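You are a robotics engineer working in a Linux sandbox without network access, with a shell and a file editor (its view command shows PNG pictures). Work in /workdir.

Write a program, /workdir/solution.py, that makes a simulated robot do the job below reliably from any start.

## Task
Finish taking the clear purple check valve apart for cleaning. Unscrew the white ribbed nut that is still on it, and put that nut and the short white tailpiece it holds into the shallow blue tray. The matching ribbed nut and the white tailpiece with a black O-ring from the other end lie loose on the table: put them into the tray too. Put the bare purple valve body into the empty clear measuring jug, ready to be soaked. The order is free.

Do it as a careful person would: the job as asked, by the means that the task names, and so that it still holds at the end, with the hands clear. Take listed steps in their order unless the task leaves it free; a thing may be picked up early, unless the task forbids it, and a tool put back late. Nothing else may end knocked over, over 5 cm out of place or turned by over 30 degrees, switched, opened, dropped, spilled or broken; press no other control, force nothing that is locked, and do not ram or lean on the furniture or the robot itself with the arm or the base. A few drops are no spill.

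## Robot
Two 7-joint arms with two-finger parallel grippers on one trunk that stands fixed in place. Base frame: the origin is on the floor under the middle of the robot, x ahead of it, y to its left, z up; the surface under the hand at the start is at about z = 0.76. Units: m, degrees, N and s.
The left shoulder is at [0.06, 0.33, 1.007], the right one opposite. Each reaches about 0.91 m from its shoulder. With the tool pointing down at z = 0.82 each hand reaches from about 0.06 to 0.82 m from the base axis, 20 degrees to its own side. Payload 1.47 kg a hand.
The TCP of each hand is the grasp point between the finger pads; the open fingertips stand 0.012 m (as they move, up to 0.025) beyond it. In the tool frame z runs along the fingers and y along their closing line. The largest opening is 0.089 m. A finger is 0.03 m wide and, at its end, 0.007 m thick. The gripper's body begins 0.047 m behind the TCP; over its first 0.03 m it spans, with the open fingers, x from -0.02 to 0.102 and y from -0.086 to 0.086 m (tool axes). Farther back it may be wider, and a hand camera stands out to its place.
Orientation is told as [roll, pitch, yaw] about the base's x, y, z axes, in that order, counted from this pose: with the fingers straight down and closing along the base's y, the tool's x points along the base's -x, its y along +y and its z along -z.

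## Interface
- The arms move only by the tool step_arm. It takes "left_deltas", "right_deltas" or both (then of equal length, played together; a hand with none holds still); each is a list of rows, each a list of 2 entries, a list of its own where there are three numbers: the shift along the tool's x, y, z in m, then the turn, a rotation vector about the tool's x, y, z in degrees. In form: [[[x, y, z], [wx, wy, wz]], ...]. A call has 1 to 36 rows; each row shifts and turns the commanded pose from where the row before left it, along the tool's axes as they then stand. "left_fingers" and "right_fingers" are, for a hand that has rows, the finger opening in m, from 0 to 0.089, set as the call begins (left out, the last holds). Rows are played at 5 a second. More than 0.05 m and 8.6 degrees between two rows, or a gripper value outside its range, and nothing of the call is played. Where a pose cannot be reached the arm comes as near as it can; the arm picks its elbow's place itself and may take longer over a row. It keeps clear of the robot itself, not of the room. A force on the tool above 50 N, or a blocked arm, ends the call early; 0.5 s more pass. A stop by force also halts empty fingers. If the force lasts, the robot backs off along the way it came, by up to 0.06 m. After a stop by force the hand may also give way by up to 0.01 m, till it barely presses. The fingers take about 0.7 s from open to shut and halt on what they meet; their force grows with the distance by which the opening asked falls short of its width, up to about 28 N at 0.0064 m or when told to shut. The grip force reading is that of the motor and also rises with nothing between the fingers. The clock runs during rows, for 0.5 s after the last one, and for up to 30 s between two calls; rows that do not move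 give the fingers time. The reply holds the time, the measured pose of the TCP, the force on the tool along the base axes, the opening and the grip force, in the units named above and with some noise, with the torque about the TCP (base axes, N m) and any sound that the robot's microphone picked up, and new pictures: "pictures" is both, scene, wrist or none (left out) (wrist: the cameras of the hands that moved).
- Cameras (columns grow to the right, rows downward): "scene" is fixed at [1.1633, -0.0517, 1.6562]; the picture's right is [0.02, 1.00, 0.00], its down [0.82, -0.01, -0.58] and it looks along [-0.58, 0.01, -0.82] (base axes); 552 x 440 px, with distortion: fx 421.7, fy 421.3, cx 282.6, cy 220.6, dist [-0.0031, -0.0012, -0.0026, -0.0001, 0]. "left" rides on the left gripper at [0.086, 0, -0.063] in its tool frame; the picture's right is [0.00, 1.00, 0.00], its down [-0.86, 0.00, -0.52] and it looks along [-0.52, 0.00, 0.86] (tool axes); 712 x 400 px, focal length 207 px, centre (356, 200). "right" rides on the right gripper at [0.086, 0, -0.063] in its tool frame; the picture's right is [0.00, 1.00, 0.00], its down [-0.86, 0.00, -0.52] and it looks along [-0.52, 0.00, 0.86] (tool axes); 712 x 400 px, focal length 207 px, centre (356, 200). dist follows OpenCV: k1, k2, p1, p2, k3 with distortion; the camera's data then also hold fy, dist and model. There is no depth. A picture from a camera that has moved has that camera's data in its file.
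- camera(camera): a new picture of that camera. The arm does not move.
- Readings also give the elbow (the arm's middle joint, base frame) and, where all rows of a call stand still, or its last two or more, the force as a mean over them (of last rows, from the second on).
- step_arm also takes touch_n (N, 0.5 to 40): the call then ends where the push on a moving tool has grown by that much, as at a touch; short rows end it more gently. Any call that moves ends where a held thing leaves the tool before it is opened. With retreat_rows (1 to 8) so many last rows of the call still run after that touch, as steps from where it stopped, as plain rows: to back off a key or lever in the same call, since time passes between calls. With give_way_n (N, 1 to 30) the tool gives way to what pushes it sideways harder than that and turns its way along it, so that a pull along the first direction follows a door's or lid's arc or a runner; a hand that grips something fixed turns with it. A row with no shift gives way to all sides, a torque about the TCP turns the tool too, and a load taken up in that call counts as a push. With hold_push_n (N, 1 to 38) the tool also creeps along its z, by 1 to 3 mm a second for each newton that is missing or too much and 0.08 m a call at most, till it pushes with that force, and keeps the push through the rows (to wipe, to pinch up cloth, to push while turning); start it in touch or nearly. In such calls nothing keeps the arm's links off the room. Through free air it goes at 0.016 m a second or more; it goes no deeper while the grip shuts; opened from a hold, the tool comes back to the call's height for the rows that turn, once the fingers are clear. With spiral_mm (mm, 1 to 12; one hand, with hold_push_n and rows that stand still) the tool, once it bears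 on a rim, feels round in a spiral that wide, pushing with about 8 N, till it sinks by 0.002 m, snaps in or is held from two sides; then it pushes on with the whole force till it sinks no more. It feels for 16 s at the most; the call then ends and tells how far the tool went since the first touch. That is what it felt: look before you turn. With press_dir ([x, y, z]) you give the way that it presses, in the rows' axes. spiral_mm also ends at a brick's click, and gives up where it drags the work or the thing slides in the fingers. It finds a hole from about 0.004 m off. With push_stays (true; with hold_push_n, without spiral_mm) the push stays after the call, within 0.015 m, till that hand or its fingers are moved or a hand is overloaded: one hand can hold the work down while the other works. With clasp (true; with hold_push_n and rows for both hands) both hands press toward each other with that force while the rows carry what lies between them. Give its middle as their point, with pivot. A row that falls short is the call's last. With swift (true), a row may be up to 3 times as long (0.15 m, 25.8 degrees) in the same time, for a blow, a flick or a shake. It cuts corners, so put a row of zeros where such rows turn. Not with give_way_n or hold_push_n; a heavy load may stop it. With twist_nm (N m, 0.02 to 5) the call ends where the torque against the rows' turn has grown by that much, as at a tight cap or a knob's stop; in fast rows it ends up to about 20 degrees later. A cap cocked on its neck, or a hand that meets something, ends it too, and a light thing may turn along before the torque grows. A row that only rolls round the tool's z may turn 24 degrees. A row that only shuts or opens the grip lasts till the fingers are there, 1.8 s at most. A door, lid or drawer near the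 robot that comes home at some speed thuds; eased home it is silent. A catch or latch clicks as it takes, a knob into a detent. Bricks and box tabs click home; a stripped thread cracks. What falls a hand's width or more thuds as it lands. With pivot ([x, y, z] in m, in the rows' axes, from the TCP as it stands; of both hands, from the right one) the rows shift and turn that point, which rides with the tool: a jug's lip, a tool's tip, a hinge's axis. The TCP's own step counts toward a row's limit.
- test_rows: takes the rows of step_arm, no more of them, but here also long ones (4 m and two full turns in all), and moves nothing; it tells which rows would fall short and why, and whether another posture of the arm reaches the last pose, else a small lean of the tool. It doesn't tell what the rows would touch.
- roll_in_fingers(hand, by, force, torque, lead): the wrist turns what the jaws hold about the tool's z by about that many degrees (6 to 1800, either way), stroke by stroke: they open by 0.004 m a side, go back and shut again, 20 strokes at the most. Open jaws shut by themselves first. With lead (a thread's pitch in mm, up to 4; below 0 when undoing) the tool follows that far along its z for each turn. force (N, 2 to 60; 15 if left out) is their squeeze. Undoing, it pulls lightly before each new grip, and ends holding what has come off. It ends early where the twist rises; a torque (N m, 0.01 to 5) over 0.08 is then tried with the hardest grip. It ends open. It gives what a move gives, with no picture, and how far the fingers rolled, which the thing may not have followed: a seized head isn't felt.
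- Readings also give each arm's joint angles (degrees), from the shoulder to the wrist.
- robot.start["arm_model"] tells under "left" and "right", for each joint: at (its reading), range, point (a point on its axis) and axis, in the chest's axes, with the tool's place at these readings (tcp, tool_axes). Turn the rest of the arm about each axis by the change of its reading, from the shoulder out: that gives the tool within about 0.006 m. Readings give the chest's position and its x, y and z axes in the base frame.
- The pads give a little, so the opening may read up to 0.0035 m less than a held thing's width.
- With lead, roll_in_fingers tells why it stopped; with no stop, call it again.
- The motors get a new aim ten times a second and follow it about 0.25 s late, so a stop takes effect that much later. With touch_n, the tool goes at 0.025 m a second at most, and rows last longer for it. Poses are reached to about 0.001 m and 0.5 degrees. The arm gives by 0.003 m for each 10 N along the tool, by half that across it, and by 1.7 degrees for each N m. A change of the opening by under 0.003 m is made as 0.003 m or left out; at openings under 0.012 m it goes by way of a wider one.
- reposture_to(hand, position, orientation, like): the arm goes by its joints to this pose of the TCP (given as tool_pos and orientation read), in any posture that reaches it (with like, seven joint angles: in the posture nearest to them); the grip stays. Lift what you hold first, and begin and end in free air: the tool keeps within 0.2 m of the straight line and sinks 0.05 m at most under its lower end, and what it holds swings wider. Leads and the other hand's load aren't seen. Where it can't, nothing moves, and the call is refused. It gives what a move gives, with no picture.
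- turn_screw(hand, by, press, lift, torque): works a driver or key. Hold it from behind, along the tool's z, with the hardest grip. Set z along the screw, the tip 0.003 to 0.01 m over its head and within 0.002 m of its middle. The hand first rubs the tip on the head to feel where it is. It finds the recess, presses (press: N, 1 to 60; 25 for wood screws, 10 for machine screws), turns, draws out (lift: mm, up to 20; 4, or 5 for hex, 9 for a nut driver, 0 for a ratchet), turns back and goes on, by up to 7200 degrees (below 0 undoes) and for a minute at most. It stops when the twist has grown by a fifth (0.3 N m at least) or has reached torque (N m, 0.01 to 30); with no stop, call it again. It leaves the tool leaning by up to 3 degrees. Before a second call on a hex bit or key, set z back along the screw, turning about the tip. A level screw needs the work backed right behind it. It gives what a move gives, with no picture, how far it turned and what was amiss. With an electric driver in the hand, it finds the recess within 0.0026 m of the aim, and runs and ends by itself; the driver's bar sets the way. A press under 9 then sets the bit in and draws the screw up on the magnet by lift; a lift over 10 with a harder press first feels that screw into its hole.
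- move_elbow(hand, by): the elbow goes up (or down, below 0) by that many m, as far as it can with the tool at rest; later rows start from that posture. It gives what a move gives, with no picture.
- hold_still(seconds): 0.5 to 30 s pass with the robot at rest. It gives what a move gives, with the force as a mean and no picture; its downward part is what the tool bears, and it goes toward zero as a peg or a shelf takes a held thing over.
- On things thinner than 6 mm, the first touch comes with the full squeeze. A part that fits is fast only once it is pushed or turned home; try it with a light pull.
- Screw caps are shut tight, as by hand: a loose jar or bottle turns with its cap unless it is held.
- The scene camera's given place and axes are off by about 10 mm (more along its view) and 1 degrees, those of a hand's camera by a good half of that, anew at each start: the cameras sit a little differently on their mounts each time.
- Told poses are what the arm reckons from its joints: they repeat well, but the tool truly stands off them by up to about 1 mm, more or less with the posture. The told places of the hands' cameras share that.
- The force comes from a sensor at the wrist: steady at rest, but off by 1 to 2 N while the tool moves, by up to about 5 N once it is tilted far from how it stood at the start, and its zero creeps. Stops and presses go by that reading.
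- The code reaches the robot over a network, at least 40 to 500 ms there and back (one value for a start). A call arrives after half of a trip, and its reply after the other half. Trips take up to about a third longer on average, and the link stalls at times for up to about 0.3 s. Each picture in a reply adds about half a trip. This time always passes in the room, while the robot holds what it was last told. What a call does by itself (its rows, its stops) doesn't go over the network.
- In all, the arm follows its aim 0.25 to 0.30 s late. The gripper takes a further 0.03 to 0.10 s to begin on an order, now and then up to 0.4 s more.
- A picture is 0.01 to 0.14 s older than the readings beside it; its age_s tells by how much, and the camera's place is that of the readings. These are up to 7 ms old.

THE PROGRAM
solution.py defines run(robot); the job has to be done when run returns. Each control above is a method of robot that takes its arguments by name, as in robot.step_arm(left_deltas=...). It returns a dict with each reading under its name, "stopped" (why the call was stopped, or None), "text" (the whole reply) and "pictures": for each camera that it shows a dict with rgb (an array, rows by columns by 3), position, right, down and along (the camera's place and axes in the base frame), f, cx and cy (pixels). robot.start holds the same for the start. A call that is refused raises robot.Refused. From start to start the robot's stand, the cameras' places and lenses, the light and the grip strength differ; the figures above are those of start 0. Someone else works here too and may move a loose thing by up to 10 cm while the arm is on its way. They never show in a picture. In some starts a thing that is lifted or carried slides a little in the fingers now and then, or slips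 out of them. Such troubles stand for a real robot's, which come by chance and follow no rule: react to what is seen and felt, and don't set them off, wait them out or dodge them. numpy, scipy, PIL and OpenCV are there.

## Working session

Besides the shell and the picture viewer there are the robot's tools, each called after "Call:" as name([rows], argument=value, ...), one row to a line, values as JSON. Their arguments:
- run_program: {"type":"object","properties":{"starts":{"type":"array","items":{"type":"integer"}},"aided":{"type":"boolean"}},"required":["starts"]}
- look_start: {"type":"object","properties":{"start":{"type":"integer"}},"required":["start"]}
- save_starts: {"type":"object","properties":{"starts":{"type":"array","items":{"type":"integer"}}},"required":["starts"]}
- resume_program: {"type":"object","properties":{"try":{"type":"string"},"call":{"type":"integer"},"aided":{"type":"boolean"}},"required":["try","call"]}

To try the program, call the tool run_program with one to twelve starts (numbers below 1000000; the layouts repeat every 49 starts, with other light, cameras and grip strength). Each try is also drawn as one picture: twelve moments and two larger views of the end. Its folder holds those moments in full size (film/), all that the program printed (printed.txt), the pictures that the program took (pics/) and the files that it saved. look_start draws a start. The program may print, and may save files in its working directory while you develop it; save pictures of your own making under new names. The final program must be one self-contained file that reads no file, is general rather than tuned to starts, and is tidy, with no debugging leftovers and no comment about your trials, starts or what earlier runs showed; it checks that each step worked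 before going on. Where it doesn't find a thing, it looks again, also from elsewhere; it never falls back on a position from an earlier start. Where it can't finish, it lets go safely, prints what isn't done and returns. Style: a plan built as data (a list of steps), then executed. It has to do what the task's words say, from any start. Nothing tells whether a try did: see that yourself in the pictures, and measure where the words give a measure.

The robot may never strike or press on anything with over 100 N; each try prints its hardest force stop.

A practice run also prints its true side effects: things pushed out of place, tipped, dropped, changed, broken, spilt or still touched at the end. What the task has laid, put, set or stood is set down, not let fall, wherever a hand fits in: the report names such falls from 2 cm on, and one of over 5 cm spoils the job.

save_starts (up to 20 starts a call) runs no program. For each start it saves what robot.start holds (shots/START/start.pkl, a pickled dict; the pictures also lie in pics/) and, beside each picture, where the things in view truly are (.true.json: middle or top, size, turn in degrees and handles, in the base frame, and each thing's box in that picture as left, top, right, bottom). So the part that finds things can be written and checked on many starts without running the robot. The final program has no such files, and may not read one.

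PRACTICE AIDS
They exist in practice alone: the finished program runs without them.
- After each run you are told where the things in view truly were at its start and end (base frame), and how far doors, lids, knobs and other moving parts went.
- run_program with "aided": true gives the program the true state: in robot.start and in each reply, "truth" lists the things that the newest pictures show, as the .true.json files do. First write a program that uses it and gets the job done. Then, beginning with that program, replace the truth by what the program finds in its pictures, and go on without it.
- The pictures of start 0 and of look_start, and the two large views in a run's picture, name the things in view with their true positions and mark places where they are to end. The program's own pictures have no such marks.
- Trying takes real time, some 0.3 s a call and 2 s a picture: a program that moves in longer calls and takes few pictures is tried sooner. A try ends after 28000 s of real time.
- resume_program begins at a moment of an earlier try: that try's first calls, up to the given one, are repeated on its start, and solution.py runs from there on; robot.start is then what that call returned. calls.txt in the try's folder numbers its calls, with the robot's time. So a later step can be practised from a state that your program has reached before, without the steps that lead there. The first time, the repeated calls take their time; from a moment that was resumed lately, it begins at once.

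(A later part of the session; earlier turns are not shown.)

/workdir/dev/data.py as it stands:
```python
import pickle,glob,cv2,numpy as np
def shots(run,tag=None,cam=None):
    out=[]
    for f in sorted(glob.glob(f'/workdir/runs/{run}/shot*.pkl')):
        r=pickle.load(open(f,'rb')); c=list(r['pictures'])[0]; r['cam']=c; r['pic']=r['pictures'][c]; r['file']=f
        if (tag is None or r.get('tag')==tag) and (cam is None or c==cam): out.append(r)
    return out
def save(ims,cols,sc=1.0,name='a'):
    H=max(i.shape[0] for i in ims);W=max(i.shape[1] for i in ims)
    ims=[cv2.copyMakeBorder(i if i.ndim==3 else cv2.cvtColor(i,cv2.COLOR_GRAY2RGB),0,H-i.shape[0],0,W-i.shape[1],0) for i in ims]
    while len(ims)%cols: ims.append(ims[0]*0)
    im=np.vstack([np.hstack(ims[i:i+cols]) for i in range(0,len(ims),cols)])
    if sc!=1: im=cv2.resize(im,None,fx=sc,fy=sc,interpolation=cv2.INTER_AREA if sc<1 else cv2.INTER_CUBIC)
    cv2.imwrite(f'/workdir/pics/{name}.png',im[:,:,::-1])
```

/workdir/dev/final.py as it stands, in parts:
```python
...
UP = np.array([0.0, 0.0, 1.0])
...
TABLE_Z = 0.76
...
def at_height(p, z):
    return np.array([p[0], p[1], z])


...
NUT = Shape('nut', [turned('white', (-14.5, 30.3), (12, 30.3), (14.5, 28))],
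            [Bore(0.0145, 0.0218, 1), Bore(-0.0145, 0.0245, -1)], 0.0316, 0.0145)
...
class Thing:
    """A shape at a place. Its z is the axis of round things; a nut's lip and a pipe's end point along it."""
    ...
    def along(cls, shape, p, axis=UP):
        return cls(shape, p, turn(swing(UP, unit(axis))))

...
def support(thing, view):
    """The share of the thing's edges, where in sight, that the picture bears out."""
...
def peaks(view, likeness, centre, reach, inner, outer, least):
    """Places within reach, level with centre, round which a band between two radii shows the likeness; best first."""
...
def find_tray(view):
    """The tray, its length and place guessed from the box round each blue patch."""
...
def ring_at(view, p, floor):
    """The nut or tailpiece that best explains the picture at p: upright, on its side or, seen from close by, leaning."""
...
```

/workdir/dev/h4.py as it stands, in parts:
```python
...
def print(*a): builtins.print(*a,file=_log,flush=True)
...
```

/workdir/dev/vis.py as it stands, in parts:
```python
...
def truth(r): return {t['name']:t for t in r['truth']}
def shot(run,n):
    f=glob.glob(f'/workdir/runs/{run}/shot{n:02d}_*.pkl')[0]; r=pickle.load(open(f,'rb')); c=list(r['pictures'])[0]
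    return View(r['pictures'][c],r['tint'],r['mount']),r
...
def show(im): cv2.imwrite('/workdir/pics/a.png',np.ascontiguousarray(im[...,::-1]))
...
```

Call:
run_program(starts=[43,44,45,46,47,48,49,50,51,52,53,54], aided=true)

```text
start 43: the program ran to its end; ended at 301 s after 162 calls; force stops 0; side effects: none; picture: runs/034_start43/film.png
truly, at the start (base frame, m): clear check valve middle [0.624, 0.1, 0.791], turned -24.0 degrees; outlet tailpiece middle [0.591, 0.027, 0.791], turned 156.0 degrees; blue parts tray middle [0.54, -0.1, 0.77], turned -90.0 degrees; inlet tailpiece middle [0.45, 0.1, 0.776], turned -90.0 degrees; parts tray top [0.54, -0.1, 0.764], turned -90.0 degrees; inlet union nut middle [0.42, 0.0, 0.774], turned -90.0 degrees; measuring jug middle [0.865, 0.05, 0.832], turned 0.0 degrees; inlet o-ring middle [0.45, 0.1, 0.791], turned -90.0 degrees; outlet union nut middle [0.599, 0.044, 0.791], turned -24.0 degrees
truly, at the end (base frame, m): clear check valve middle [0.852, 0.048, 0.827], turned 36.0 degrees; outlet tailpiece middle [0.568, -0.046, 0.78], turned 112.0 degrees; blue parts tray middle [0.54, -0.1, 0.77], turned -90.0 degrees; inlet tailpiece middle [0.506, -0.157, 0.78], turned -77.0 degrees; parts tray top [0.54, -0.1, 0.764], turned -90.0 degrees; inlet union nut middle [0.562, -0.132, 0.778], turned -117.0 degrees; measuring jug middle [0.865, 0.05, 0.832], turned 0.0 degrees; grey tailpiece middle [0.56, -0.54, 0.82], turned 90.0 degrees; grey union nut middle [0.56, -0.54, 0.801], turned -90.0 degrees; grey pipe union middle [0.56, -0.54, 0.782], turned -90.0 degrees; inlet o-ring middle [0.506, -0.157, 0.795], turned -77.0 degrees
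truly, parts that move: desk sign back leaf turns from -20 (shut) to 0 (open) degrees: 0 at the start, 0 to 0 on the way, 0 at the end; white ball valve handle turns from 90 (shut) to 0 (open) degrees: 0 at the start, 0 to 0 on the way, 0 at the end; valve flap turns from 0 (shut) to 50 (open) degrees: -0 at the start, -0 to -0 on the way, -0 at the end
FAULT stale ('lay_in_tray', 1) tray [ 0.03 -0.    0.  ]
Done.

start 44: the program ran to its end; ended at 349 s after 178 calls; force stops 0; side effects: none; picture: runs/034_start44/film.png
truly, at the start (base frame, m): clear check valve middle [0.624, 0.1, 0.791], turned -24.0 degrees; outlet tailpiece middle [0.591, 0.027, 0.791], turned 156.0 degrees; blue parts tray middle [0.54, -0.1, 0.77], turned -90.0 degrees; inlet tailpiece middle [0.45, 0.1, 0.776], turned -90.0 degrees; parts tray top [0.54, -0.1, 0.764], turned -90.0 degrees; inlet union nut middle [0.42, 0.0, 0.774], turned -90.0 degrees; measuring jug middle [0.865, 0.05, 0.832], turned 0.0 degrees; inlet o-ring middle [0.45, 0.1, 0.791], turned -90.0 degrees; outlet union nut middle [0.599, 0.044, 0.791], turned -24.0 degrees
truly, at the end (base frame, m): clear check valve middle [0.851, 0.046, 0.827], turned 42.0 degrees; outlet tailpiece middle [0.569, -0.047, 0.78], turned 113.0 degrees; blue parts tray middle [0.54, -0.1, 0.77], turned -90.0 degrees; inlet tailpiece middle [0.508, -0.157, 0.78], turned -92.0 degrees; parts tray top [0.54, -0.1, 0.764], turned -90.0 degrees; inlet union nut middle [0.563, -0.132, 0.778], turned -52.0 degrees; measuring jug middle [0.865, 0.05, 0.832], turned 0.0 degrees; grey tailpiece middle [0.56, -0.54, 0.82], turned 90.0 degrees; grey union nut middle [0.56, -0.54, 0.801], turned -90.0 degrees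; grey pipe union middle [0.56, -0.54, 0.782], turned -90.0 degrees; inlet o-ring middle [0.508, -0.157, 0.795], turned -92.0 degrees
truly, parts that move: desk sign back leaf turns from -20 (shut) to 0 (open) degrees: 0 at the start, 0 to 0 on the way, 0 at the end; valve flap turns from 0 (shut) to 50 (open) degrees: -0 at the start, -0 to -0 on the way, -0 at the end
FAULT stale ('lay_in_tray', 2) tray [0.04 0.03 0.  ]
Trouble on the way to "every nut that is off the valve lies in the tray": the tray is no longer where it was
Done.

start 45: the program ran to its end; ended at 301 s after 159 calls; force stops 0; side effects: none; picture: runs/034_start45/film.png
truly, at the start (base frame, m): clear check valve middle [0.624, 0.1, 0.791], turned -24.0 degrees; outlet tailpiece middle [0.591, 0.027, 0.791], turned 156.0 degrees; blue parts tray middle [0.54, -0.1, 0.77], turned -90.0 degrees; inlet tailpiece middle [0.45, 0.1, 0.776], turned -90.0 degrees; parts tray top [0.54, -0.1, 0.764], turned -90.0 degrees; inlet union nut middle [0.42, 0.0, 0.774], turned -90.0 degrees; measuring jug middle [0.865, 0.05, 0.832], turned 0.0 degrees; inlet o-ring middle [0.45, 0.1, 0.791], turned -90.0 degrees; outlet union nut middle [0.599, 0.044, 0.791], turned -24.0 degrees
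truly, at the end (base frame, m): clear check valve middle [0.852, 0.048, 0.827], turned 50.0 degrees; outlet tailpiece middle [0.57, -0.048, 0.78], turned 118.0 degrees; blue parts tray middle [0.54, -0.1, 0.77], turned -90.0 degrees; inlet tailpiece middle [0.507, -0.159, 0.78], turned -93.0 degrees; parts tray top [0.54, -0.1, 0.764], turned -90.0 degrees; inlet union nut middle [0.563, -0.135, 0.778], turned -116.0 degrees; measuring jug middle [0.865, 0.05, 0.832], turned 0.0 degrees; grey tailpiece middle [0.56, -0.54, 0.82], turned 90.0 degrees; grey union nut middle [0.56, -0.54, 0.801], turned -90.0 degrees; grey pipe union middle [0.56, -0.54, 0.782], turned -90.0 degrees; inlet o-ring middle [0.507, -0.159, 0.795], turned -93.0 degrees
truly, parts that move: desk sign back leaf turns from -20 (shut) to 0 (open) degrees: 0 at the start, 0 to 0 on the way, 0 at the end; valve flap turns from 0 (shut) to 50 (open) degrees: -0 at the start, -0 to -0 on the way, -0 at the end
FAULT stale ('approach', 2) nut [0.03 0.03 0.  ]
Trouble on the way to "every nut that is off the valve lies in the tray": the nut is not where it was seen
Done.

start 46: the program ran to its end; ended at 292 s after 157 calls; force stops 0; side effects: none; picture: runs/034_start46/film.png
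truly, at the start (base frame, m): clear check valve middle [0.624, 0.1, 0.791], turned -24.0 degrees; outlet tailpiece middle [0.591, 0.027, 0.791], turned 156.0 degrees; blue parts tray middle [0.54, -0.1, 0.77], turned -90.0 degrees; inlet tailpiece middle [0.45, 0.1, 0.776], turned -90.0 degrees; parts tray top [0.54, -0.1, 0.764], turned -90.0 degrees; inlet union nut middle [0.42, 0.0, 0.774], turned -90.0 degrees; measuring jug middle [0.865, 0.05, 0.832], turned 0.0 degrees; inlet o-ring middle [0.45, 0.1, 0.791], turned -90.0 degrees; outlet union nut middle [0.599, 0.044, 0.791], turned -24.0 degrees
truly, at the end (base frame, m): clear check valve middle [0.85, 0.046, 0.827], turned 49.0 degrees; outlet tailpiece middle [0.57, -0.047, 0.78], turned 114.0 degrees; blue parts tray middle [0.54, -0.1, 0.77], turned -90.0 degrees; inlet tailpiece middle [0.507, -0.158, 0.78], turned -92.0 degrees; parts tray top [0.54, -0.1, 0.764], turned -90.0 degrees; inlet union nut middle [0.562, -0.131, 0.778], turned -116.0 degrees; measuring jug middle [0.865, 0.05, 0.832], turned 0.0 degrees; grey tailpiece middle [0.56, -0.54, 0.82], turned 90.0 degrees; grey union nut middle [0.56, -0.54, 0.801], turned -90.0 degrees; grey pipe union middle [0.56, -0.54, 0.782], turned -90.0 degrees; inlet o-ring middle [0.507, -0.158, 0.795], turned -92.0 degrees
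truly, parts that move: desk sign back leaf turns from -20 (shut) to 0 (open) degrees: 0 at the start, 0 to 0 on the way, 0 at the end; valve flap turns from 0 (shut) to 50 (open) degrees: -0 at the start, -0 to -0 on the way, -0 at the end
FAULT stale ('look_for_valve', 1) valve [0.08 0.06 0.  ]
Done.

start 47: the program ran to its end; ended at 313 s after 161 calls; force stops 0; side effects: none; picture: runs/034_start47/film.png
truly, at the start (base frame, m): clear check valve middle [0.624, 0.1, 0.791], turned -24.0 degrees; outlet tailpiece middle [0.591, 0.027, 0.791], turned 156.0 degrees; blue parts tray middle [0.54, -0.1, 0.77], turned -90.0 degrees; inlet tailpiece middle [0.45, 0.1, 0.776], turned -90.0 degrees; parts tray top [0.54, -0.1, 0.764], turned -90.0 degrees; inlet union nut middle [0.42, 0.0, 0.774], turned -90.0 degrees; measuring jug middle [0.865, 0.05, 0.832], turned 0.0 degrees; inlet o-ring middle [0.45, 0.1, 0.791], turned -90.0 degrees; outlet union nut middle [0.599, 0.044, 0.791], turned -24.0 degrees
truly, at the end (base frame, m): clear check valve middle [0.852, 0.05, 0.827], turned 39.0 degrees; outlet tailpiece middle [0.569, -0.047, 0.78], turned 118.0 degrees; blue parts tray middle [0.54, -0.1, 0.77], turned -90.0 degrees; inlet tailpiece middle [0.507, -0.157, 0.78], turned -91.0 degrees; parts tray top [0.54, -0.1, 0.764], turned -90.0 degrees; inlet union nut middle [0.562, -0.131, 0.778], turned -116.0 degrees; measuring jug middle [0.865, 0.05, 0.832], turned 0.0 degrees; grey tailpiece middle [0.56, -0.54, 0.82], turned 90.0 degrees; grey union nut middle [0.56, -0.54, 0.801], turned -90.0 degrees; grey pipe union middle [0.56, -0.54, 0.782], turned -90.0 degrees; inlet o-ring middle [0.507, -0.157, 0.795],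 turned -91.0 degrees
truly, parts that move: desk sign back leaf turns from -20 (shut) to 0 (open) degrees: 0 at the start, 0 to 0 on the way, 0 at the end; valve flap turns from 0 (shut) to 50 (open) degrees: -0 at the start, -0 to -0 on the way, -0 at the end
FAULT stale ('lay_in_tray', 4) tray [-0.08  0.04  0.  ]
Done.

start 48: the program ran to its end; ended at 323 s after 166 calls; force stops 0; side effects: none; picture: runs/034_start48/film.png
truly, at the start (base frame, m): clear check valve middle [0.624, 0.1, 0.791], turned -24.0 degrees; outlet tailpiece middle [0.591, 0.027, 0.791], turned 156.0 degrees; blue parts tray middle [0.54, -0.1, 0.77], turned -90.0 degrees; inlet tailpiece middle [0.45, 0.1, 0.776], turned -90.0 degrees; parts tray top [0.54, -0.1, 0.764], turned -90.0 degrees; inlet union nut middle [0.42, 0.0, 0.774], turned -90.0 degrees; measuring jug middle [0.865, 0.05, 0.832], turned 0.0 degrees; inlet o-ring middle [0.45, 0.1, 0.791], turned -90.0 degrees
truly, at the end (base frame, m): clear check valve middle [0.853, 0.052, 0.827], turned 42.0 degrees; outlet tailpiece middle [0.57, -0.047, 0.78], turned 114.0 degrees; blue parts tray middle [0.54, -0.1, 0.77], turned -90.0 degrees; inlet tailpiece middle [0.508, -0.157, 0.78], turned -92.0 degrees; parts tray top [0.54, -0.1, 0.764], turned -90.0 degrees; inlet union nut middle [0.564, -0.133, 0.778], turned -116.0 degrees; measuring jug middle [0.865, 0.05, 0.832], turned 0.0 degrees; grey tailpiece middle [0.56, -0.54, 0.82], turned 90.0 degrees; grey union nut middle [0.56, -0.54, 0.801], turned -90.0 degrees; grey pipe union middle [0.56, -0.54, 0.782], turned -90.0 degrees; inlet o-ring middle [0.508, -0.157, 0.795], turned -92.0 degrees
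truly, parts that move: desk sign back leaf turns from -20 (shut) to 0 (open) degrees: 0 at the start, 0 to 0 on the way, 0 at the end; valve flap turns from 0 (shut) to 50 (open) degrees: -0 at the start, -0 to -0 on the way, -0 at the end
Trouble on the way to "every nut that is off the valve lies in the tray": the nut is no longer where it was
FAULT stale ('lay_in_tray', 3) tray [-0.03  0.05  0.  ]
Done.

start 49: the program ran to its end; ended at 316 s after 156 calls; force stops 0; side effects: none; picture: runs/034_start49/film.png
truly, at the start (base frame, m): clear check valve middle [0.674, 0.05, 0.791], turned -24.0 degrees; outlet tailpiece middle [0.641, -0.023, 0.791], turned 156.0 degrees; blue parts tray middle [0.59, -0.15, 0.77], turned -90.0 degrees; inlet tailpiece middle [0.5, 0.05, 0.776], turned -90.0 degrees; parts tray top [0.59, -0.15, 0.764], turned -90.0 degrees; inlet union nut middle [0.47, -0.05, 0.774], turned -90.0 degrees; measuring jug middle [0.915, 0.0, 0.832], turned 0.0 degrees; inlet o-ring middle [0.5, 0.05, 0.791], turned -90.0 degrees
truly, at the end (base frame, m): clear check valve middle [0.902, 0.001, 0.827], turned 37.0 degrees; outlet tailpiece middle [0.618, -0.096, 0.78], turned 93.0 degrees; blue parts tray middle [0.59, -0.15, 0.77], turned -90.0 degrees; inlet tailpiece middle [0.557, -0.209, 0.78], turned -92.0 degrees; parts tray top [0.59, -0.15, 0.764], turned -90.0 degrees; inlet union nut middle [0.612, -0.183, 0.778], turned -99.0 degrees; measuring jug middle [0.913, 0.001, 0.832], turned 0.0 degrees; inlet o-ring middle [0.557, -0.209, 0.795], turned -92.0 degrees
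truly, parts that move: desk sign back leaf turns from -20 (shut) to 0 (open) degrees: 0 at the start, 0 to 0 on the way, 0 at the end; valve flap turns from 0 (shut) to 50 (open) degrees: -0 at the start, -0 to -0 on the way, -0 at the end
FAULT stale ('look_for_ring', 1) tailpiece [ 0.03 -0.02  0.  ]
Done.

start 50: the program ran to its end; ended at 296 s after 162 calls; force stops 0; side effects: none; picture: runs/034_start50/film.png
truly, at the start (base frame, m): clear check valve middle [0.674, 0.1, 0.791], turned -24.0 degrees; outlet tailpiece middle [0.641, 0.027, 0.791], turned 156.0 degrees; blue parts tray middle [0.59, -0.1, 0.77], turned -90.0 degrees; inlet tailpiece middle [0.5, 0.1, 0.776], turned -90.0 degrees; parts tray top [0.59, -0.1, 0.764], turned -90.0 degrees; inlet union nut middle [0.47, 0.0, 0.774], turned -90.0 degrees; measuring jug middle [0.915, 0.05, 0.832], turned 0.0 degrees; inlet o-ring middle [0.5, 0.1, 0.791], turned -90.0 degrees
truly, at the end (base frame, m): clear check valve middle [0.898, 0.053, 0.827], turned 38.0 degrees; outlet tailpiece middle [0.618, -0.047, 0.78], turned 107.0 degrees; blue parts tray middle [0.59, -0.1, 0.77], turned -90.0 degrees; inlet tailpiece middle [0.557, -0.158, 0.78], turned -91.0 degrees; parts tray top [0.59, -0.1, 0.764], turned -90.0 degrees; inlet union nut middle [0.613, -0.133, 0.778], turned -102.0 degrees; measuring jug middle [0.913, 0.051, 0.832], turned 0.0 degrees; grey tailpiece middle [0.61, -0.54, 0.82], turned 90.0 degrees
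truly, parts that move: desk sign back leaf turns from -20 (shut) to 0 (open) degrees: 0 at the start, 0 to 0 on the way, 0 at the end; valve flap turns from 0 (shut) to 50 (open) degrees: -0 at the start, -0 to -0 on the way, -0 at the end
FAULT stale ('approach', 2) nut [ 0.02 -0.05  0.  ]
Trouble on the way to "every nut that is off the valve lies in the tray": the nut is not where it was seen
Done.

start 51: the program ran to its end; ended at 302 s after 159 calls; force stops 0; side effects: none; picture: runs/034_start51/film.png
truly, at the start (base frame, m): clear check valve middle [0.624, 0.05, 0.791], turned -24.0 degrees; outlet tailpiece middle [0.591, -0.023, 0.791], turned 156.0 degrees; blue parts tray middle [0.54, -0.15, 0.77], turned -90.0 degrees; inlet tailpiece middle [0.45, 0.05, 0.776], turned -90.0 degrees; parts tray top [0.54, -0.15, 0.764], turned -90.0 degrees; inlet union nut middle [0.42, -0.05, 0.774], turned -90.0 degrees; measuring jug middle [0.865, 0.0, 0.832], turned 0.0 degrees; inlet o-ring middle [0.45, 0.05, 0.791], turned -90.0 degrees; outlet union nut middle [0.599, -0.006, 0.791], turned -24.0 degrees
truly, at the end (base frame, m): clear check valve middle [0.849, -0.001, 0.827], turned 49.0 degrees; outlet tailpiece middle [0.57, -0.097, 0.78], turned 73.0 degrees; blue parts tray middle [0.54, -0.15, 0.77], turned -90.0 degrees; inlet tailpiece middle [0.508, -0.208, 0.78], turned -94.0 degrees; parts tray top [0.54, -0.15, 0.764], turned -90.0 degrees; inlet union nut middle [0.563, -0.183, 0.778], turned -111.0 degrees; measuring jug middle [0.865, 0.0, 0.832], turned 0.0 degrees; inlet o-ring middle [0.508, -0.208, 0.795], turned -94.0 degrees; grey tailpiece middle [0.56, -0.59, 0.82], turned 90.0 degrees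; grey union nut middle [0.56, -0.59, 0.801], turned -90.0 degrees; grey pipe union middle [0.56, -0.59, 0.782], turned -90.0 degrees
truly, parts that move: desk sign back leaf turns from -20 (shut) to 0 (open) degrees: 0 at the start, 0 to 0 on the way, 0 at the end; valve flap turns from 0 (shut) to 50 (open) degrees: -0 at the start, -0 to -0 on the way, -0 at the end
FAULT stale ('approach', 2) nut [ 0.07 -0.07  0.  ]
Trouble on the way to "every nut that is off the valve lies in the tray": the nut is not where it was seen
Done.

start 52: the program ran to its end; ended at 325 s after 180 calls; force stops 0; side effects: none; picture: runs/034_start52/film.png
truly, at the start (base frame, m): clear check valve middle [0.624, 0.15, 0.791], turned -24.0 degrees; outlet tailpiece middle [0.591, 0.077, 0.791], turned 156.0 degrees; blue parts tray middle [0.54, -0.05, 0.77], turned -90.0 degrees; inlet tailpiece middle [0.45, 0.15, 0.776], turned -90.0 degrees; parts tray top [0.54, -0.05, 0.764], turned -90.0 degrees; inlet union nut middle [0.42, 0.05, 0.774], turned -90.0 degrees; measuring jug middle [0.865, 0.1, 0.832], turned 0.0 degrees; inlet o-ring middle [0.45, 0.15, 0.791], turned -90.0 degrees
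truly, at the end (base frame, m): clear check valve middle [0.846, 0.101, 0.827], turned 42.0 degrees; outlet tailpiece middle [0.57, 0.003, 0.78], turned 177.0 degrees; blue parts tray middle [0.54, -0.05, 0.77], turned -90.0 degrees; inlet tailpiece middle [0.507, -0.107, 0.78], turned -89.0 degrees; parts tray top [0.54, -0.05, 0.764], turned -90.0 degrees; inlet union nut middle [0.563, -0.083, 0.778], turned -115.0 degrees; measuring jug middle [0.865, 0.1, 0.832], turned 0.0 degrees; grey tailpiece middle [0.56, -0.49, 0.82], turned 90.0 degrees; grey union nut middle [0.56, -0.49, 0.801], turned -90.0 degrees; grey pipe union middle [0.56, -0.49, 0.782], turned -90.0 degrees
truly, parts that move: desk sign back leaf turns from -20 (shut) to 0 (open) degrees: 0 at the start, 0 to 0 on the way, 0 at the end; valve flap turns from 0 (shut) to 50 (open) degrees: -0 at the start, -0 to -0 on the way, -0 at the end
FAULT stale ('lay_in_tray', 4) tray [0.01 0.05 0.  ]
Trouble on the way to "the tailpiece is lifted off and laid in the tray": the tray is no longer where it was
Done.

start 53: the program ran to its end; ended at 313 s after 166 calls; force stops 0; side effects: none; picture: runs/034_start53/film.png
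truly, at the start (base frame, m): clear check valve middle [0.624, 0.1, 0.791], turned -24.0 degrees; outlet tailpiece middle [0.591, 0.027, 0.791], turned 156.0 degrees; blue parts tray middle [0.54, -0.1, 0.77], turned -90.0 degrees; inlet tailpiece middle [0.45, 0.1, 0.776], turned -90.0 degrees; parts tray top [0.54, -0.1, 0.764], turned -90.0 degrees; inlet union nut middle [0.42, 0.0, 0.774], turned -90.0 degrees; measuring jug middle [0.865, 0.05, 0.832], turned 0.0 degrees; inlet o-ring middle [0.45, 0.1, 0.791], turned -90.0 degrees; outlet union nut middle [0.599, 0.044, 0.791], turned -24.0 degrees
truly, at the end (base frame, m): clear check valve middle [0.851, 0.046, 0.827], turned 28.0 degrees; outlet tailpiece middle [0.568, -0.047, 0.78], turned 93.0 degrees; blue parts tray middle [0.54, -0.1, 0.77], turned -90.0 degrees; inlet tailpiece middle [0.508, -0.157, 0.78], turned -92.0 degrees; parts tray top [0.54, -0.1, 0.764], turned -90.0 degrees; inlet union nut middle [0.563, -0.133, 0.778], turned -117.0 degrees; measuring jug middle [0.865, 0.05, 0.832], turned 0.0 degrees; grey tailpiece middle [0.56, -0.54, 0.82], turned 90.0 degrees; grey union nut middle [0.56, -0.54, 0.801], turned -90.0 degrees; grey pipe union middle [0.56, -0.54, 0.782], turned -90.0 degrees; inlet o-ring middle [0.508, -0.157, 0.795], turned -92.0 degrees
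truly, parts that move: desk sign back leaf turns from -20 (shut) to 0 (open) degrees: 0 at the start, 0 to 0 on the way, 0 at the end; valve flap turns from 0 (shut) to 50 (open) degrees: -0 at the start, -0 to -0 on the way, -0 at the end
FAULT stale ('approach', 4) valve [0.05 0.   0.  ]
Trouble on the way to "the nut is unscrewed and laid in the tray": the valve is not where it was seen
Done.

start 54: the program ran to its end; ended at 336 s after 163 calls; force stops 0; side effects: none; picture: runs/034_start54/film.png
truly, at the start (base frame, m): clear check valve middle [0.674, 0.05, 0.791], turned -24.0 degrees; outlet tailpiece middle [0.641, -0.023, 0.791], turned 156.0 degrees; blue parts tray middle [0.59, -0.15, 0.77], turned -90.0 degrees; inlet tailpiece middle [0.5, 0.05, 0.776], turned -90.0 degrees; parts tray top [0.59, -0.15, 0.764], turned -90.0 degrees; inlet union nut middle [0.47, -0.05, 0.774], turned -90.0 degrees; measuring jug middle [0.915, 0.0, 0.832], turned 0.0 degrees; inlet o-ring middle [0.5, 0.05, 0.791], turned -90.0 degrees
truly, at the end (base frame, m): clear check valve middle [0.892, 0.004, 0.827], turned 37.0 degrees; outlet tailpiece middle [0.618, -0.098, 0.78], turned 93.0 degrees; blue parts tray middle [0.59, -0.15, 0.77], turned -90.0 degrees; inlet tailpiece middle [0.557, -0.206, 0.78], turned -93.0 degrees; parts tray top [0.59, -0.15, 0.764], turned -90.0 degrees; inlet union nut middle [0.614, -0.182, 0.778], turned -95.0 degrees; measuring jug middle [0.909, 0.005, 0.832], turned 3.0 degrees; inlet o-ring middle [0.557, -0.206, 0.795], turned -93.0 degrees
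truly, parts that move: desk sign back leaf turns from -20 (shut) to 0 (open) degrees: 0 at the start, 0 to 0 on the way, 0 at the end; valve flap turns from 0 (shut) to 50 (open) degrees: -0 at the start, -0 to -0 on the way, -0 at the end
FAULT stale ('lay_in_tray', 3) tray [0.01 0.05 0.  ]
Done.
```

```bash
cd /workdir && grep -A48 "STEP the bare body" runs/034_start54/log.txt | cut -c1-190; echo; grep -B12 -A22 "TROUBLE" runs/034_start48/log.txt | cut -c1-190; head -9 runs/034_start48/log.txt;  grep -A16 "FAULT" runs/034_start44/log.txt | cut -c1-190
```

```text
STEP the bare body is in the jug t=276.4 cpu=8
   #140 t280.1 r n11 [0.3004 -0.3990 1.1012] h60 t0 F [0.3 -0.3 0.2] T [0.04 0.05 0.00] w 0.0885 [-144 54 152 130 -22 100 -45]  
   take its parking place cost 0.00 room 328.0
   #141 reposture right [-3 -44 -8 131 -6 93 -69] None
   #142 t289.6 l n16 [0.7902 0.0449 1.0122] h-21 t31 F [0.0 0.0 -0.2] T [-0.02 -0.02 0.00] w 0.0889 [11 45 19 58 -18 48 8]  
   take a viewpoint cost 1.55 room 104.8
   #143 pic 32 left
      refit jug [0.901 0.000 0.760] tilt 0 s=0.55 ERR [1.0 0.2 0.0] (0) by [-1.4 0.3 0.0]
   see_jug jug [0.901 0.000 0.760] tilt 0 s=0.55 ERR [0.9 0.4 0.0] (0)
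   #144 t293.1 l n9 [0.4679 0.1194 0.9268] h-61 t60 F [-0.2 -0.1 0.0] T [0.01 -0.01 0.02] w 0.0794 [-84 52 94 160 -5 -11 -61]  
   take the valve body cost 0.00 room 112.0
   #145 pic 33 left
      refit valve body [0.499 0.063 0.824] tilt 0 s=0.64 ERR [-0.8 0.3 0.5] (0) by [0.3 0.1 0.0]
   #146 t298.0 l n14 [0.4961 0.0658 0.8893] h-61 t60 F [-0.1 0.0 0.0] T [-0.01 -0.01 0.02] w 0.0794 [-60 52 79 152 -3 -21 -62]  
   #147 t300.0 l n1 [0.4964 0.0660 0.8895] h-61 t60 F [0.0 0.1 0.0] T [-0.01 0.00 0.02] w 0.0517 [-60 52 79 152 -3 -21 -62]  
   #148 t301.8 l n5 [0.4967 0.0655 0.9388] h-61 t60 F [-0.1 0.2 -1.8] T [-0.03 -0.03 0.00] w 0.0517 [-68 47 90 152 -2 -14 -56]  
   #149 t304.0 l n7 [0.7676 0.0544 0.9393] h-46 t60 F [-0.1 -0.1 -1.9] T [-0.02 -0.03 0.02] w 0.0517 [-22 53 54 96 4 -3 -52]  
   take the jug cost -0.01 room 30.0
      moved clear check valve [0.5, 0.063, 0.823] -> [0.771, 0.052, 0.869] 0
   #150 pic 34 left
      refit jug [0.902 -0.000 0.760] tilt 0 s=0.55 ERR [1.9 -0.2 0.0] (0) by [1.0 -0.6 0.0]
   see_jug jug [0.902 -0.000 0.760] tilt 0 s=0.55 ERR [2.0 -0.1 0.0] (0)
   #151 t306.2 l n3 [0.7678 0.0547 1.0505] h-46 t60 F [0.3 0.1 -1.9] T [-0.04 0.00 -0.03] w 0.0517 [-23 41 54 92 6 8 -45]  
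   #152 t308.4 l n4 [0.8914 0.0045 1.0507] h-22 t60 F [0.3 0.1 -1.7] T [-0.02 0.02 -0.02] w 0.0517 [21 71 0 24 1 26 -0]  
   #153 t309.4 l n1 [0.8915 0.0046 1.0509] h-21 t60 F [-0.2 0.1 -1.7] T [-0.03 -0.02 0.00] w 0.0517 [22 71 -0 22 1 26 -0]  
   take the inside of the jug cost 3.80 room 1.7
   #154 t315.4 l n26 [0.8909 0.0043 0.9224] h-21 t60 F [0.1 0.1 -1.5] T [-0.02 0.02 -0.01] w 0.0517 [22 73 -1 40 2 7 -1]  
   #155 t318.8 l n10 [0.8913 0.0041 0.9001] h-21 t60 F [0.5 -0.3 0.5] T [0.07 0.07 0.00] w 0.0517 [22 76 -1 38 2 6 -1] STOP 
   #156 t320.0 l n1 [0.8913 0.0042 0.9000] h-22 t60 F [-0.1 0.0 0.1] T [-0.02 -0.02 -0.01] w 0.0578 [22 76 0 38 2 6 -2]  
   #157 t321.6 l n3 [0.8918 0.0042 0.9555] h-22 t60 F [0.3 0.1 0.2] T [-0.01 0.04 -0.01] w 0.0578 [22 70 -0 40 2 10 -2]  
   #158 t323.5 l n4 [0.7883 0.0436 1.0105] h-21 t31 F [0.0 -0.1 0.1] T [-0.01 0.01 0.01] w 0.0889 [22 43 -2 60 1 46 -0]  
   take a viewpoint cost 1.55 room 104.8
      moved clear check valve [0.771, 0.052, 0.869] -> [0.892, 0.004, 0.827] 0
   #159 pic 35 left
      refit jug [0.896 0.005 0.760] tilt 0 s=0.57 ERR [1.6 0.3 0.0] (0) by [-6.4 4.6 0.0]
   see_jug jug [0.895 0.005 0.760] tilt 0 s=0.61 ERR [0.5 0.9 0.0] (0)
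   see_all 
        tray [0.591 -0.150 0.760] tilt 0 s=0.80 ERR [0.5 0.1 0.0] (0)
        jug [0.892 0.006 0.760] tilt 0 s=0.60 ERR [-1.8 1.8 0.0] (0)
        valve body [0.892 0.006 0.827] tilt 0 s=0.00 ERR [0.2 2.0 -0.5] (0)
        tailpiece [0.557 -0.206 0.780] tilt 0 s=0.99 ERR [0.4 -0.3 0.0] (0)
        nut [0.570 -0.131 0.778] tilt 0 s=0.98 ERR [0.3 -0.0 0.5] (0)
        nut [0.614 -0.182 0.779] tilt 0 s=1.00 ERR [0.2 0.1 0.5] (0)
        tailpiece [0.618 -0.097 0.780] tilt 0 s=0.96 ERR [0.5 1.4 0.0] (180)
        signs ['[0.80 -0.19]']
STEP a last look at the tray is taken t=323.5 cpu=9
   #160 t328.5 l n16 [0.3007 0.3999 1.1001] h-60 t0 F [0.3 0.0 0.3] T [0.00 0.04 0.01] w 0.0889 [9 -46 -15 131 -10 94 -62]  
   take its parking place cost 0.00 room 328.0
   #161 t331.6 r n11 [0.5653 -0.1828 0.8809] h54 t31 F [0.5 -0.3 0.2] T [0.07 0.03 0.03] w 0.0885 [16 7 -4 131 50 27 -83]  

      moved inlet tailpiece [0.506, -0.158, 0.827] -> [0.508, -0.158, 0.78] 0
   #35 pic 13 right
      refit tray [0.541 -0.100 0.760] tilt 0 s=0.85 ERR [0.7 -0.4 0.0] (0) by [-0.1 -0.2 0.0]
      refit tailpiece [0.508 -0.158 0.780] tilt 0 s=0.99 ERR [0.1 -0.2 0.0] (0) by [-0.0 -0.2 0.0]
   see_tray 
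        tray [0.541 -0.100 0.760] tilt 0 s=0.85 ERR [0.7 -0.4 0.0] (0)
        nut [0.422 0.005 0.774] tilt 0 s=0.92 ERR [2.2 5.0 0.5] (0)
        tailpiece [0.508 -0.158 0.780] tilt 0 s=0.99 ERR [0.1 -0.2 0.0] (0)
STEP every nut that is off the valve lies in the tray t=63.5 cpu=3
   #36 t65.6 r n4 [0.4137 -0.0354 0.8763] h77 t31 F [-0.3 0.3 0.2] T [-0.04 -0.06 0.00] w 0.0889 [18 -4 19 144 55 25 -89]  
   take a viewpoint cost 0.00 room 78.9
   #37 pic 14 right
TROUBLE Trouble('the nut is no longer where it was')
STEP the tray, the jug, the valve and its loose parts are found t=65.6 cpu=5
   #38 t70.0 r n4 [0.4144 -0.0350 1.0211] h78 t31 F [-0.2 0.8 -0.1] T [-0.09 -0.05 -0.02] w 0.0889 [14 -19 16 134 39 48 -70]  
   take a viewpoint cost 0.00 room 218.9
   #39 pic 15 right
   see_all 
        tray [0.541 -0.100 0.760] tilt 0 s=0.85 ERR [0.7 -0.4 0.0] (0)
        jug [0.865 0.068 0.760] tilt 0 s=0.82 ERR [15.1 17.8 0.0] (0)
        valve [0.625 0.100 0.791] tilt 90 s=0.79 ERR [1.2 0.3 0.0] (90)
        tailpiece [0.508 -0.158 0.780] tilt 0 s=0.99 ERR [0.1 -0.2 0.0] (0)
        nut [0.421 -0.000 0.774] tilt 0 s=1.00 ERR [1.2 -0.2 0.5] (0)
        signs ['[0.75 -0.10]']
STEP every nut that is off the valve lies in the tray t=70.0 cpu=6
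   #40 t72.7 r n4 [0.4122 -0.0392 0.8771] h78 t31 F [0.6 0.1 0.7] T [-0.05 0.06 0.07] w 0.0889 [19 -4 17 144 55 26 -89]  
   take a viewpoint cost 0.00 room 78.9
   #41 pic 16 right
   look_for_ring nut [0.421 0.000 0.774] tilt 0 s=1.00 ERR [1.0 0.1 0.5] (0)
   #42 t75.5 r n6 [0.4223 -0.0001 0.8464] h42 t1 F [-0.5 0.3 -0.3] T [-0.05 -0.08 0.00] w 0.0889 [26 13 16 122 -5 44 4]  
   take the nut cost 0.00 room 14.0
   #43 pic 17 right
      refit nut [0.421 0.000 0.774] tilt 0 s=0.80 ERR [0.7 0.4 0.5] (0) by [-0.3 0.4 0.0]
   #44 t79.2 r n13 [0.4191 0.0001 0.7860] h42 t0 F [-0.2 0.1 -0.4] T [-0.03 -0.03 0.01] w 0.0889 [28 20 15 124 -9 36 6]  
   #45 t81.0 r n1 [0.4191 0.0003 0.7861] h42 t0 F [-0.1 0.2 -0.4] T [-0.04 0.00 0.01] w 0.0634 [28 20 15 124 -9 37 6]  
STEP the tray, the jug, the valve and its loose parts are found t=0 cpu=0
   #1 pic 1 left
   see_all 
        tray [0.546 -0.095 0.760] tilt 0 s=0.98 ERR [6.2 4.6 0.0] (0)
        jug [0.865 0.068 0.760] tilt 0 s=0.82 ERR [15.1 17.8 0.0] (0)
        valve [0.631 0.114 0.791] tilt 90 s=0.70 ERR [6.9 14.1 0.0] (90)
        tailpiece [0.456 0.107 0.776] tilt 0 s=0.93 ERR [6.1 7.0 0.0] (0)
        nut [0.422 0.005 0.774] tilt 0 s=0.92 ERR [2.2 5.0 0.5] (0)
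        signs ['[0.75 -0.10]']
FAULT stale tray [0.036 0.032 0.000]
   #43 t83.8 r n6 [0.5992 -0.1005 0.8377] h18 t0 F [-0.1 0.4 -0.2] T [-0.06 -0.03 0.01] w 0.0632 [19 30 4 98 -3 52 7]  
   take a place in the tray cost -1.19 room 3.9
      moved inlet union nut [0.42, 0.0, 0.774] -> [0.6, -0.101, 0.826] 0
   #44 pic 16 right
   see_load nut [0.599 -0.101 0.826] tilt 0 s=0.77 ERR [-1.3 0.3 0.1] (0) sup 0.59
      refit tray [0.581 -0.068 0.760] tilt 0 s=0.00 ERR [40.8 32.0 0.0] (0) by [5.5 -0.1 0.0]
   #45 t86.5 r n7 [0.5556 -0.1039 0.8816] h62 t31 F [-0.2 0.3 -0.5] T [-0.02 -0.03 -0.02] w 0.0632 [-10 11 32 128 39 23 -76]  
   take a viewpoint cost 0.00 room 47.6
      moved inlet union nut [0.6, -0.101, 0.826] -> [0.559, -0.099, 0.871] 31
   #46 pic 17 right
      refit tray [0.575 -0.068 0.760] tilt 0 s=0.00 ERR [35.3 32.0 0.0] (0) by [0.0 0.0 0.0]
TROUBLE Trouble('the tray is no longer where it was')
   #47 t88.1 r n2 [0.5555 -0.1038 0.9016] h62 t31 F [-0.4 0.2 -0.8] T [0.00 -0.07 -0.04] w 0.0632 [-10 9 31 128 38 26 -74]  
   #48 t90.3 r n7 [0.4821 0.1194 0.8261] h105 t0 F [0.5 0.2 0.2] T [-0.03 0.05 0.02] w 0.0632 [29 39 22 89 -17 55 -48]  
   take a free place cost 1.58 room 5.0
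      moved inlet union nut [0.559, -0.099, 0.871] -> [0.481, 0.12, 0.813] 0
```

```bash
cd /workdir/dev && cat > t22.py <<'E'
from vis import *
v,r=shot('034_start48',14); T=truth(r)
p=np.array(T['inlet union nut']['centre'])
print(support(Thing.along(NUT,p),v),support(Thing.along(NUT,p,-UP),v))
white=v.maps['white']*v.open
ps=peaks(v,white,at_height(p,TABLE_Z+0.028),0.13,0.012,0.03,0.12); print(len(ps),np.array(ps))
for q in ps[:16]:
    x=ring_at(v,q,TABLE_Z); print(x.shape.name,x.p,x.tilt,x.score)
v2,r2=shot('034_start44',17)
print(find_tray(v2) and (find_tray(v2).p,find_tray(v2).score))
g=lambda m:np.repeat((m*255).astype(np.uint8)[...,None],3,2)
show(np.vstack([np.hstack([v.rgb,g(v.maps['white'])]),np.hstack([v2.rgb,g(v2.maps['blue'])])]))
E
python3 t22.py
```

```text
0.9994002730758101 0.7267352634006077
94 [[ 0.455  0.11   0.788]
 [ 0.452  0.11   0.788]
 [ 0.449  0.11   0.788]
 [ 0.491  0.107  0.788]
 [ 0.488  0.107  0.788]
 [ 0.485  0.107  0.788]
 [ 0.482  0.107  0.788]
 [ 0.479  0.107  0.788]
 [ 0.476  0.107  0.788]
 [ 0.473  0.107  0.788]
 [ 0.458  0.11   0.788]
 [ 0.476  0.113  0.788]
 [ 0.473  0.113  0.788]
 [ 0.47   0.113  0.788]
 [ 0.467  0.113  0.788]
 [ 0.464  0.113  0.788]
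 [ 0.461  0.113  0.788]
 [ 0.458  0.113  0.788]
 [ 0.455  0.113  0.788]
 [ 0.452  0.113  0.788]
 [ 0.449  0.113  0.788]
 [ 0.488  0.11   0.788]
 [ 0.485  0.11   0.788]
 [ 0.482  0.11   0.788]
 [ 0.479  0.11   0.788]
 [ 0.476  0.11   0.788]
 [ 0.473  0.11   0.788]
 [ 0.47   0.11   0.788]
 [ 0.467  0.11   0.788]
 [ 0.464  0.11   0.788]
 [ 0.461  0.11   0.788]
 [ 0.488  0.104  0.788]
 [ 0.482  0.113  0.788]
 [ 0.479  0.113  0.788]
 [ 0.47   0.107  0.788]
 [ 0.467  0.107  0.788]
 [ 0.464  0.107  0.788]
 [ 0.461  0.107  0.788]
 [ 0.458  0.107  0.788]
 [ 0.455  0.107  0.788]
 [ 0.485  0.104  0.788]
 [ 0.482  0.104  0.788]
 [ 0.479  0.104  0.788]
 [ 0.476  0.104  0.788]
 [ 0.473  0.104  0.788]
 [ 0.47   0.104  0.788]
 [ 0.467  0.104  0.788]
 [ 0.464  0.104  0.788]
 [ 0.461  0.104  0.788]
 [ 0.458  0.104  0.788]
 [ 0.464  0.119  0.788]
 [ 0.458  0.119  0.788]
 [ 0.455  0.119  0.788]
 [ 0.452  0.119  0.788]
 [ 0.449  0.119  0.788]
 [ 0.488  0.101  0.788]
 [ 0.476  0.116  0.788]
 [ 0.473  0.116  0.788]
 [ 0.47   0.116  0.788]
 [ 0.467  0.116  0.788]
 [ 0.464  0.116  0.788]
 [ 0.461  0.116  0.788]
 [ 0.458  0.116  0.788]
 [ 0.455  0.116  0.788]
 [ 0.452  0.116  0.788]
 [ 0.449  0.116  0.788]
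 [ 0.482  0.098  0.788]
 [ 0.485  0.101  0.788]
 [ 0.482  0.101  0.788]
 [ 0.479  0.101  0.788]
 [ 0.476  0.101  0.788]
 [ 0.473  0.101  0.788]
 [ 0.47   0.101  0.788]
 [ 0.467  0.101  0.788]
 [ 0.464  0.101  0.788]
 [ 0.488  0.098  0.788]
 [ 0.485  0.098  0.788]
 [ 0.461  0.119  0.788]
 [ 0.467  0.119  0.788]
 [ 0.449  0.122  0.788]
 [ 0.464  0.122  0.788]
 [ 0.461  0.122  0.788]
 [ 0.458  0.122  0.788]
 [ 0.455  0.122  0.788]
 [ 0.452  0.122  0.788]
 [ 0.446  0.122  0.788]
 [ 0.47   0.119  0.788]
 [ 0.455  0.125  0.788]
 [ 0.452  0.125  0.788]
 [ 0.449  0.125  0.788]
 [ 0.446  0.125  0.788]
 [ 0.443  0.125  0.788]
 [ 0.422  0.002  0.788]
 [ 0.458 -0.013  0.788]]
nut [0.451 0.095 0.774] 0.0 0.019841010482222945
nut [0.451 0.095 0.774] 0.0 0.02004291922957809
nut [0.45  0.094 0.774] 0.0 0.020150898121021412
nut [0.491 0.107 0.774] 0.0 0.0
nut [0.488 0.107 0.774] 0.0 0.0
nut [0.485 0.107 0.774] 0.0 0.0
nut [0.482 0.107 0.774] 0.0 0.0
nut [0.479 0.107 0.774] 0.0 0.0
nut [0.476 0.107 0.774] 0.0 0.0
nut [0.473 0.107 0.774] 0.0 0.0
nut [0.456 0.107 0.774] 0.0 0.0
nut [0.476 0.113 0.774] 0.0 0.0
nut [0.473 0.113 0.774] 0.0 0.0
nut [0.47  0.113 0.774] 0.0 0.0
nut [0.467 0.113 0.774] 0.0 0.0
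nut [0.464 0.113 0.774] 0.0 0.0
(array([ 0.539, -0.056,  0.76 ]), 0.28240878582000734)
```

View /workdir/pics/a.png

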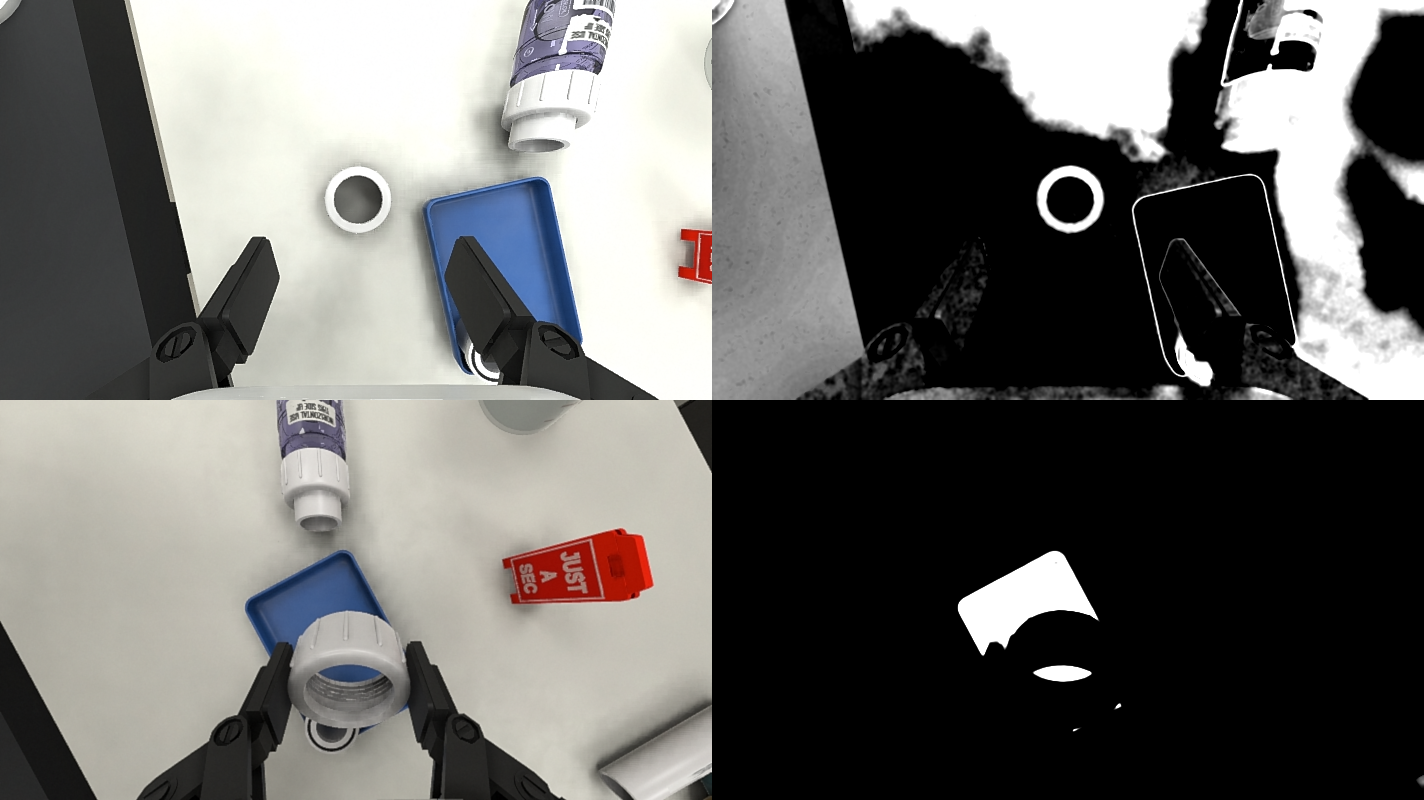

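```bash
cd /workdir/dev && cat > t23.py <<'E'
import glob,pickle,numpy as np,collections,re
D=collections.defaultdict(list)
for f in glob.glob('/workdir/runs/0[13][489]_*/shot*.pkl')+glob.glob('/workdir/runs/033_*/shot*.pkl')+glob.glob('/workdir/runs/024_*/shot*.pkl'):
    r=pickle.load(open(f,'rb')); c=list(r['pictures'])[0]; im=r['pictures'][c]['rgb']
    s=int(re.search(r'start(\d+)',f)[1])
    D[s,c].append((np.percentile(im[...,1],85),(im.max(2)>=253).mean(),(im.min(2)>=253).mean()))
rows=sorted(((np.median(np.array(v)[:,0]),np.max(np.array(v)[:,0]),np.median(np.array(v)[:,1]),np.max(np.array(v)[:,1]),np.max(np.array(v)[:,2]),k) for k,v in D.items()),reverse=True)
for r in rows[:14]+rows[-6:]: print(np.round(r[:5],2),r[5])
print(len(rows),np.percentile([r[0] for r in rows],[5,25,50,75,95]))
E
python3 t23.py; ls /workdir/shots/0 /workdir/shots/0/pics
```

```text
[2.50e+02 2.55e+02 9.00e-02 5.50e-01 3.90e-01] (48, 'right')
[2.25e+02 2.54e+02 0.00e+00 2.80e-01 6.00e-02] (17, 'left')
[2.17e+02 2.29e+02 0.00e+00 5.00e-02 0.00e+00] (48, 'left')
[2.15e+02 2.49e+02 0.00e+00 2.50e-01 4.00e-02] (4, 'right')
[2.14e+02 2.34e+02 0.00e+00 7.00e-02 0.00e+00] (18, 'left')
[2.135e+02 2.370e+02 0.000e+00 1.000e-01 1.000e-02] (15, 'right')
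[212. 231.   0.   0.   0.] (43, 'left')
[2.12e+02 2.28e+02 0.00e+00 3.00e-02 1.00e-02] (47, 'left')
[2.11e+02 2.23e+02 0.00e+00 2.00e-02 1.00e-02] (3, 'right')
[2.1e+02 2.3e+02 0.0e+00 1.0e-02 0.0e+00] (44, 'right')
[210. 224.   0.   0.   0.] (27, 'left')
[2.10e+02 2.23e+02 0.00e+00 1.00e-02 0.00e+00] (22, 'left')
[206. 222.   0.   0.   0.] (22, 'right')
[203.5 215.    0.    0.    0. ] (27, 'right')
[153. 169.   0.   0.   0.] (19, 'left')
[153. 164.   0.   0.   0.] (15, 'left')
[151. 163.   0.   0.   0.] (53, 'left')
[146. 161.   0.   0.   0.] (34, 'left')
[142. 164.   0.   0.   0.] (40, 'left')
[132.5 145.    0.    0.    0. ] (29, 'right')
90 [153.    165.    177.    191.875 213.775]
/workdir/shots/0:
pics
start.pkl

/workdir/shots/0/pics:
000_left.json
000_left.png
000_left.true.json
000_right.json
000_right.png
000_right.true.json
000_scene.json
000_scene.png
000_scene.true.json
```

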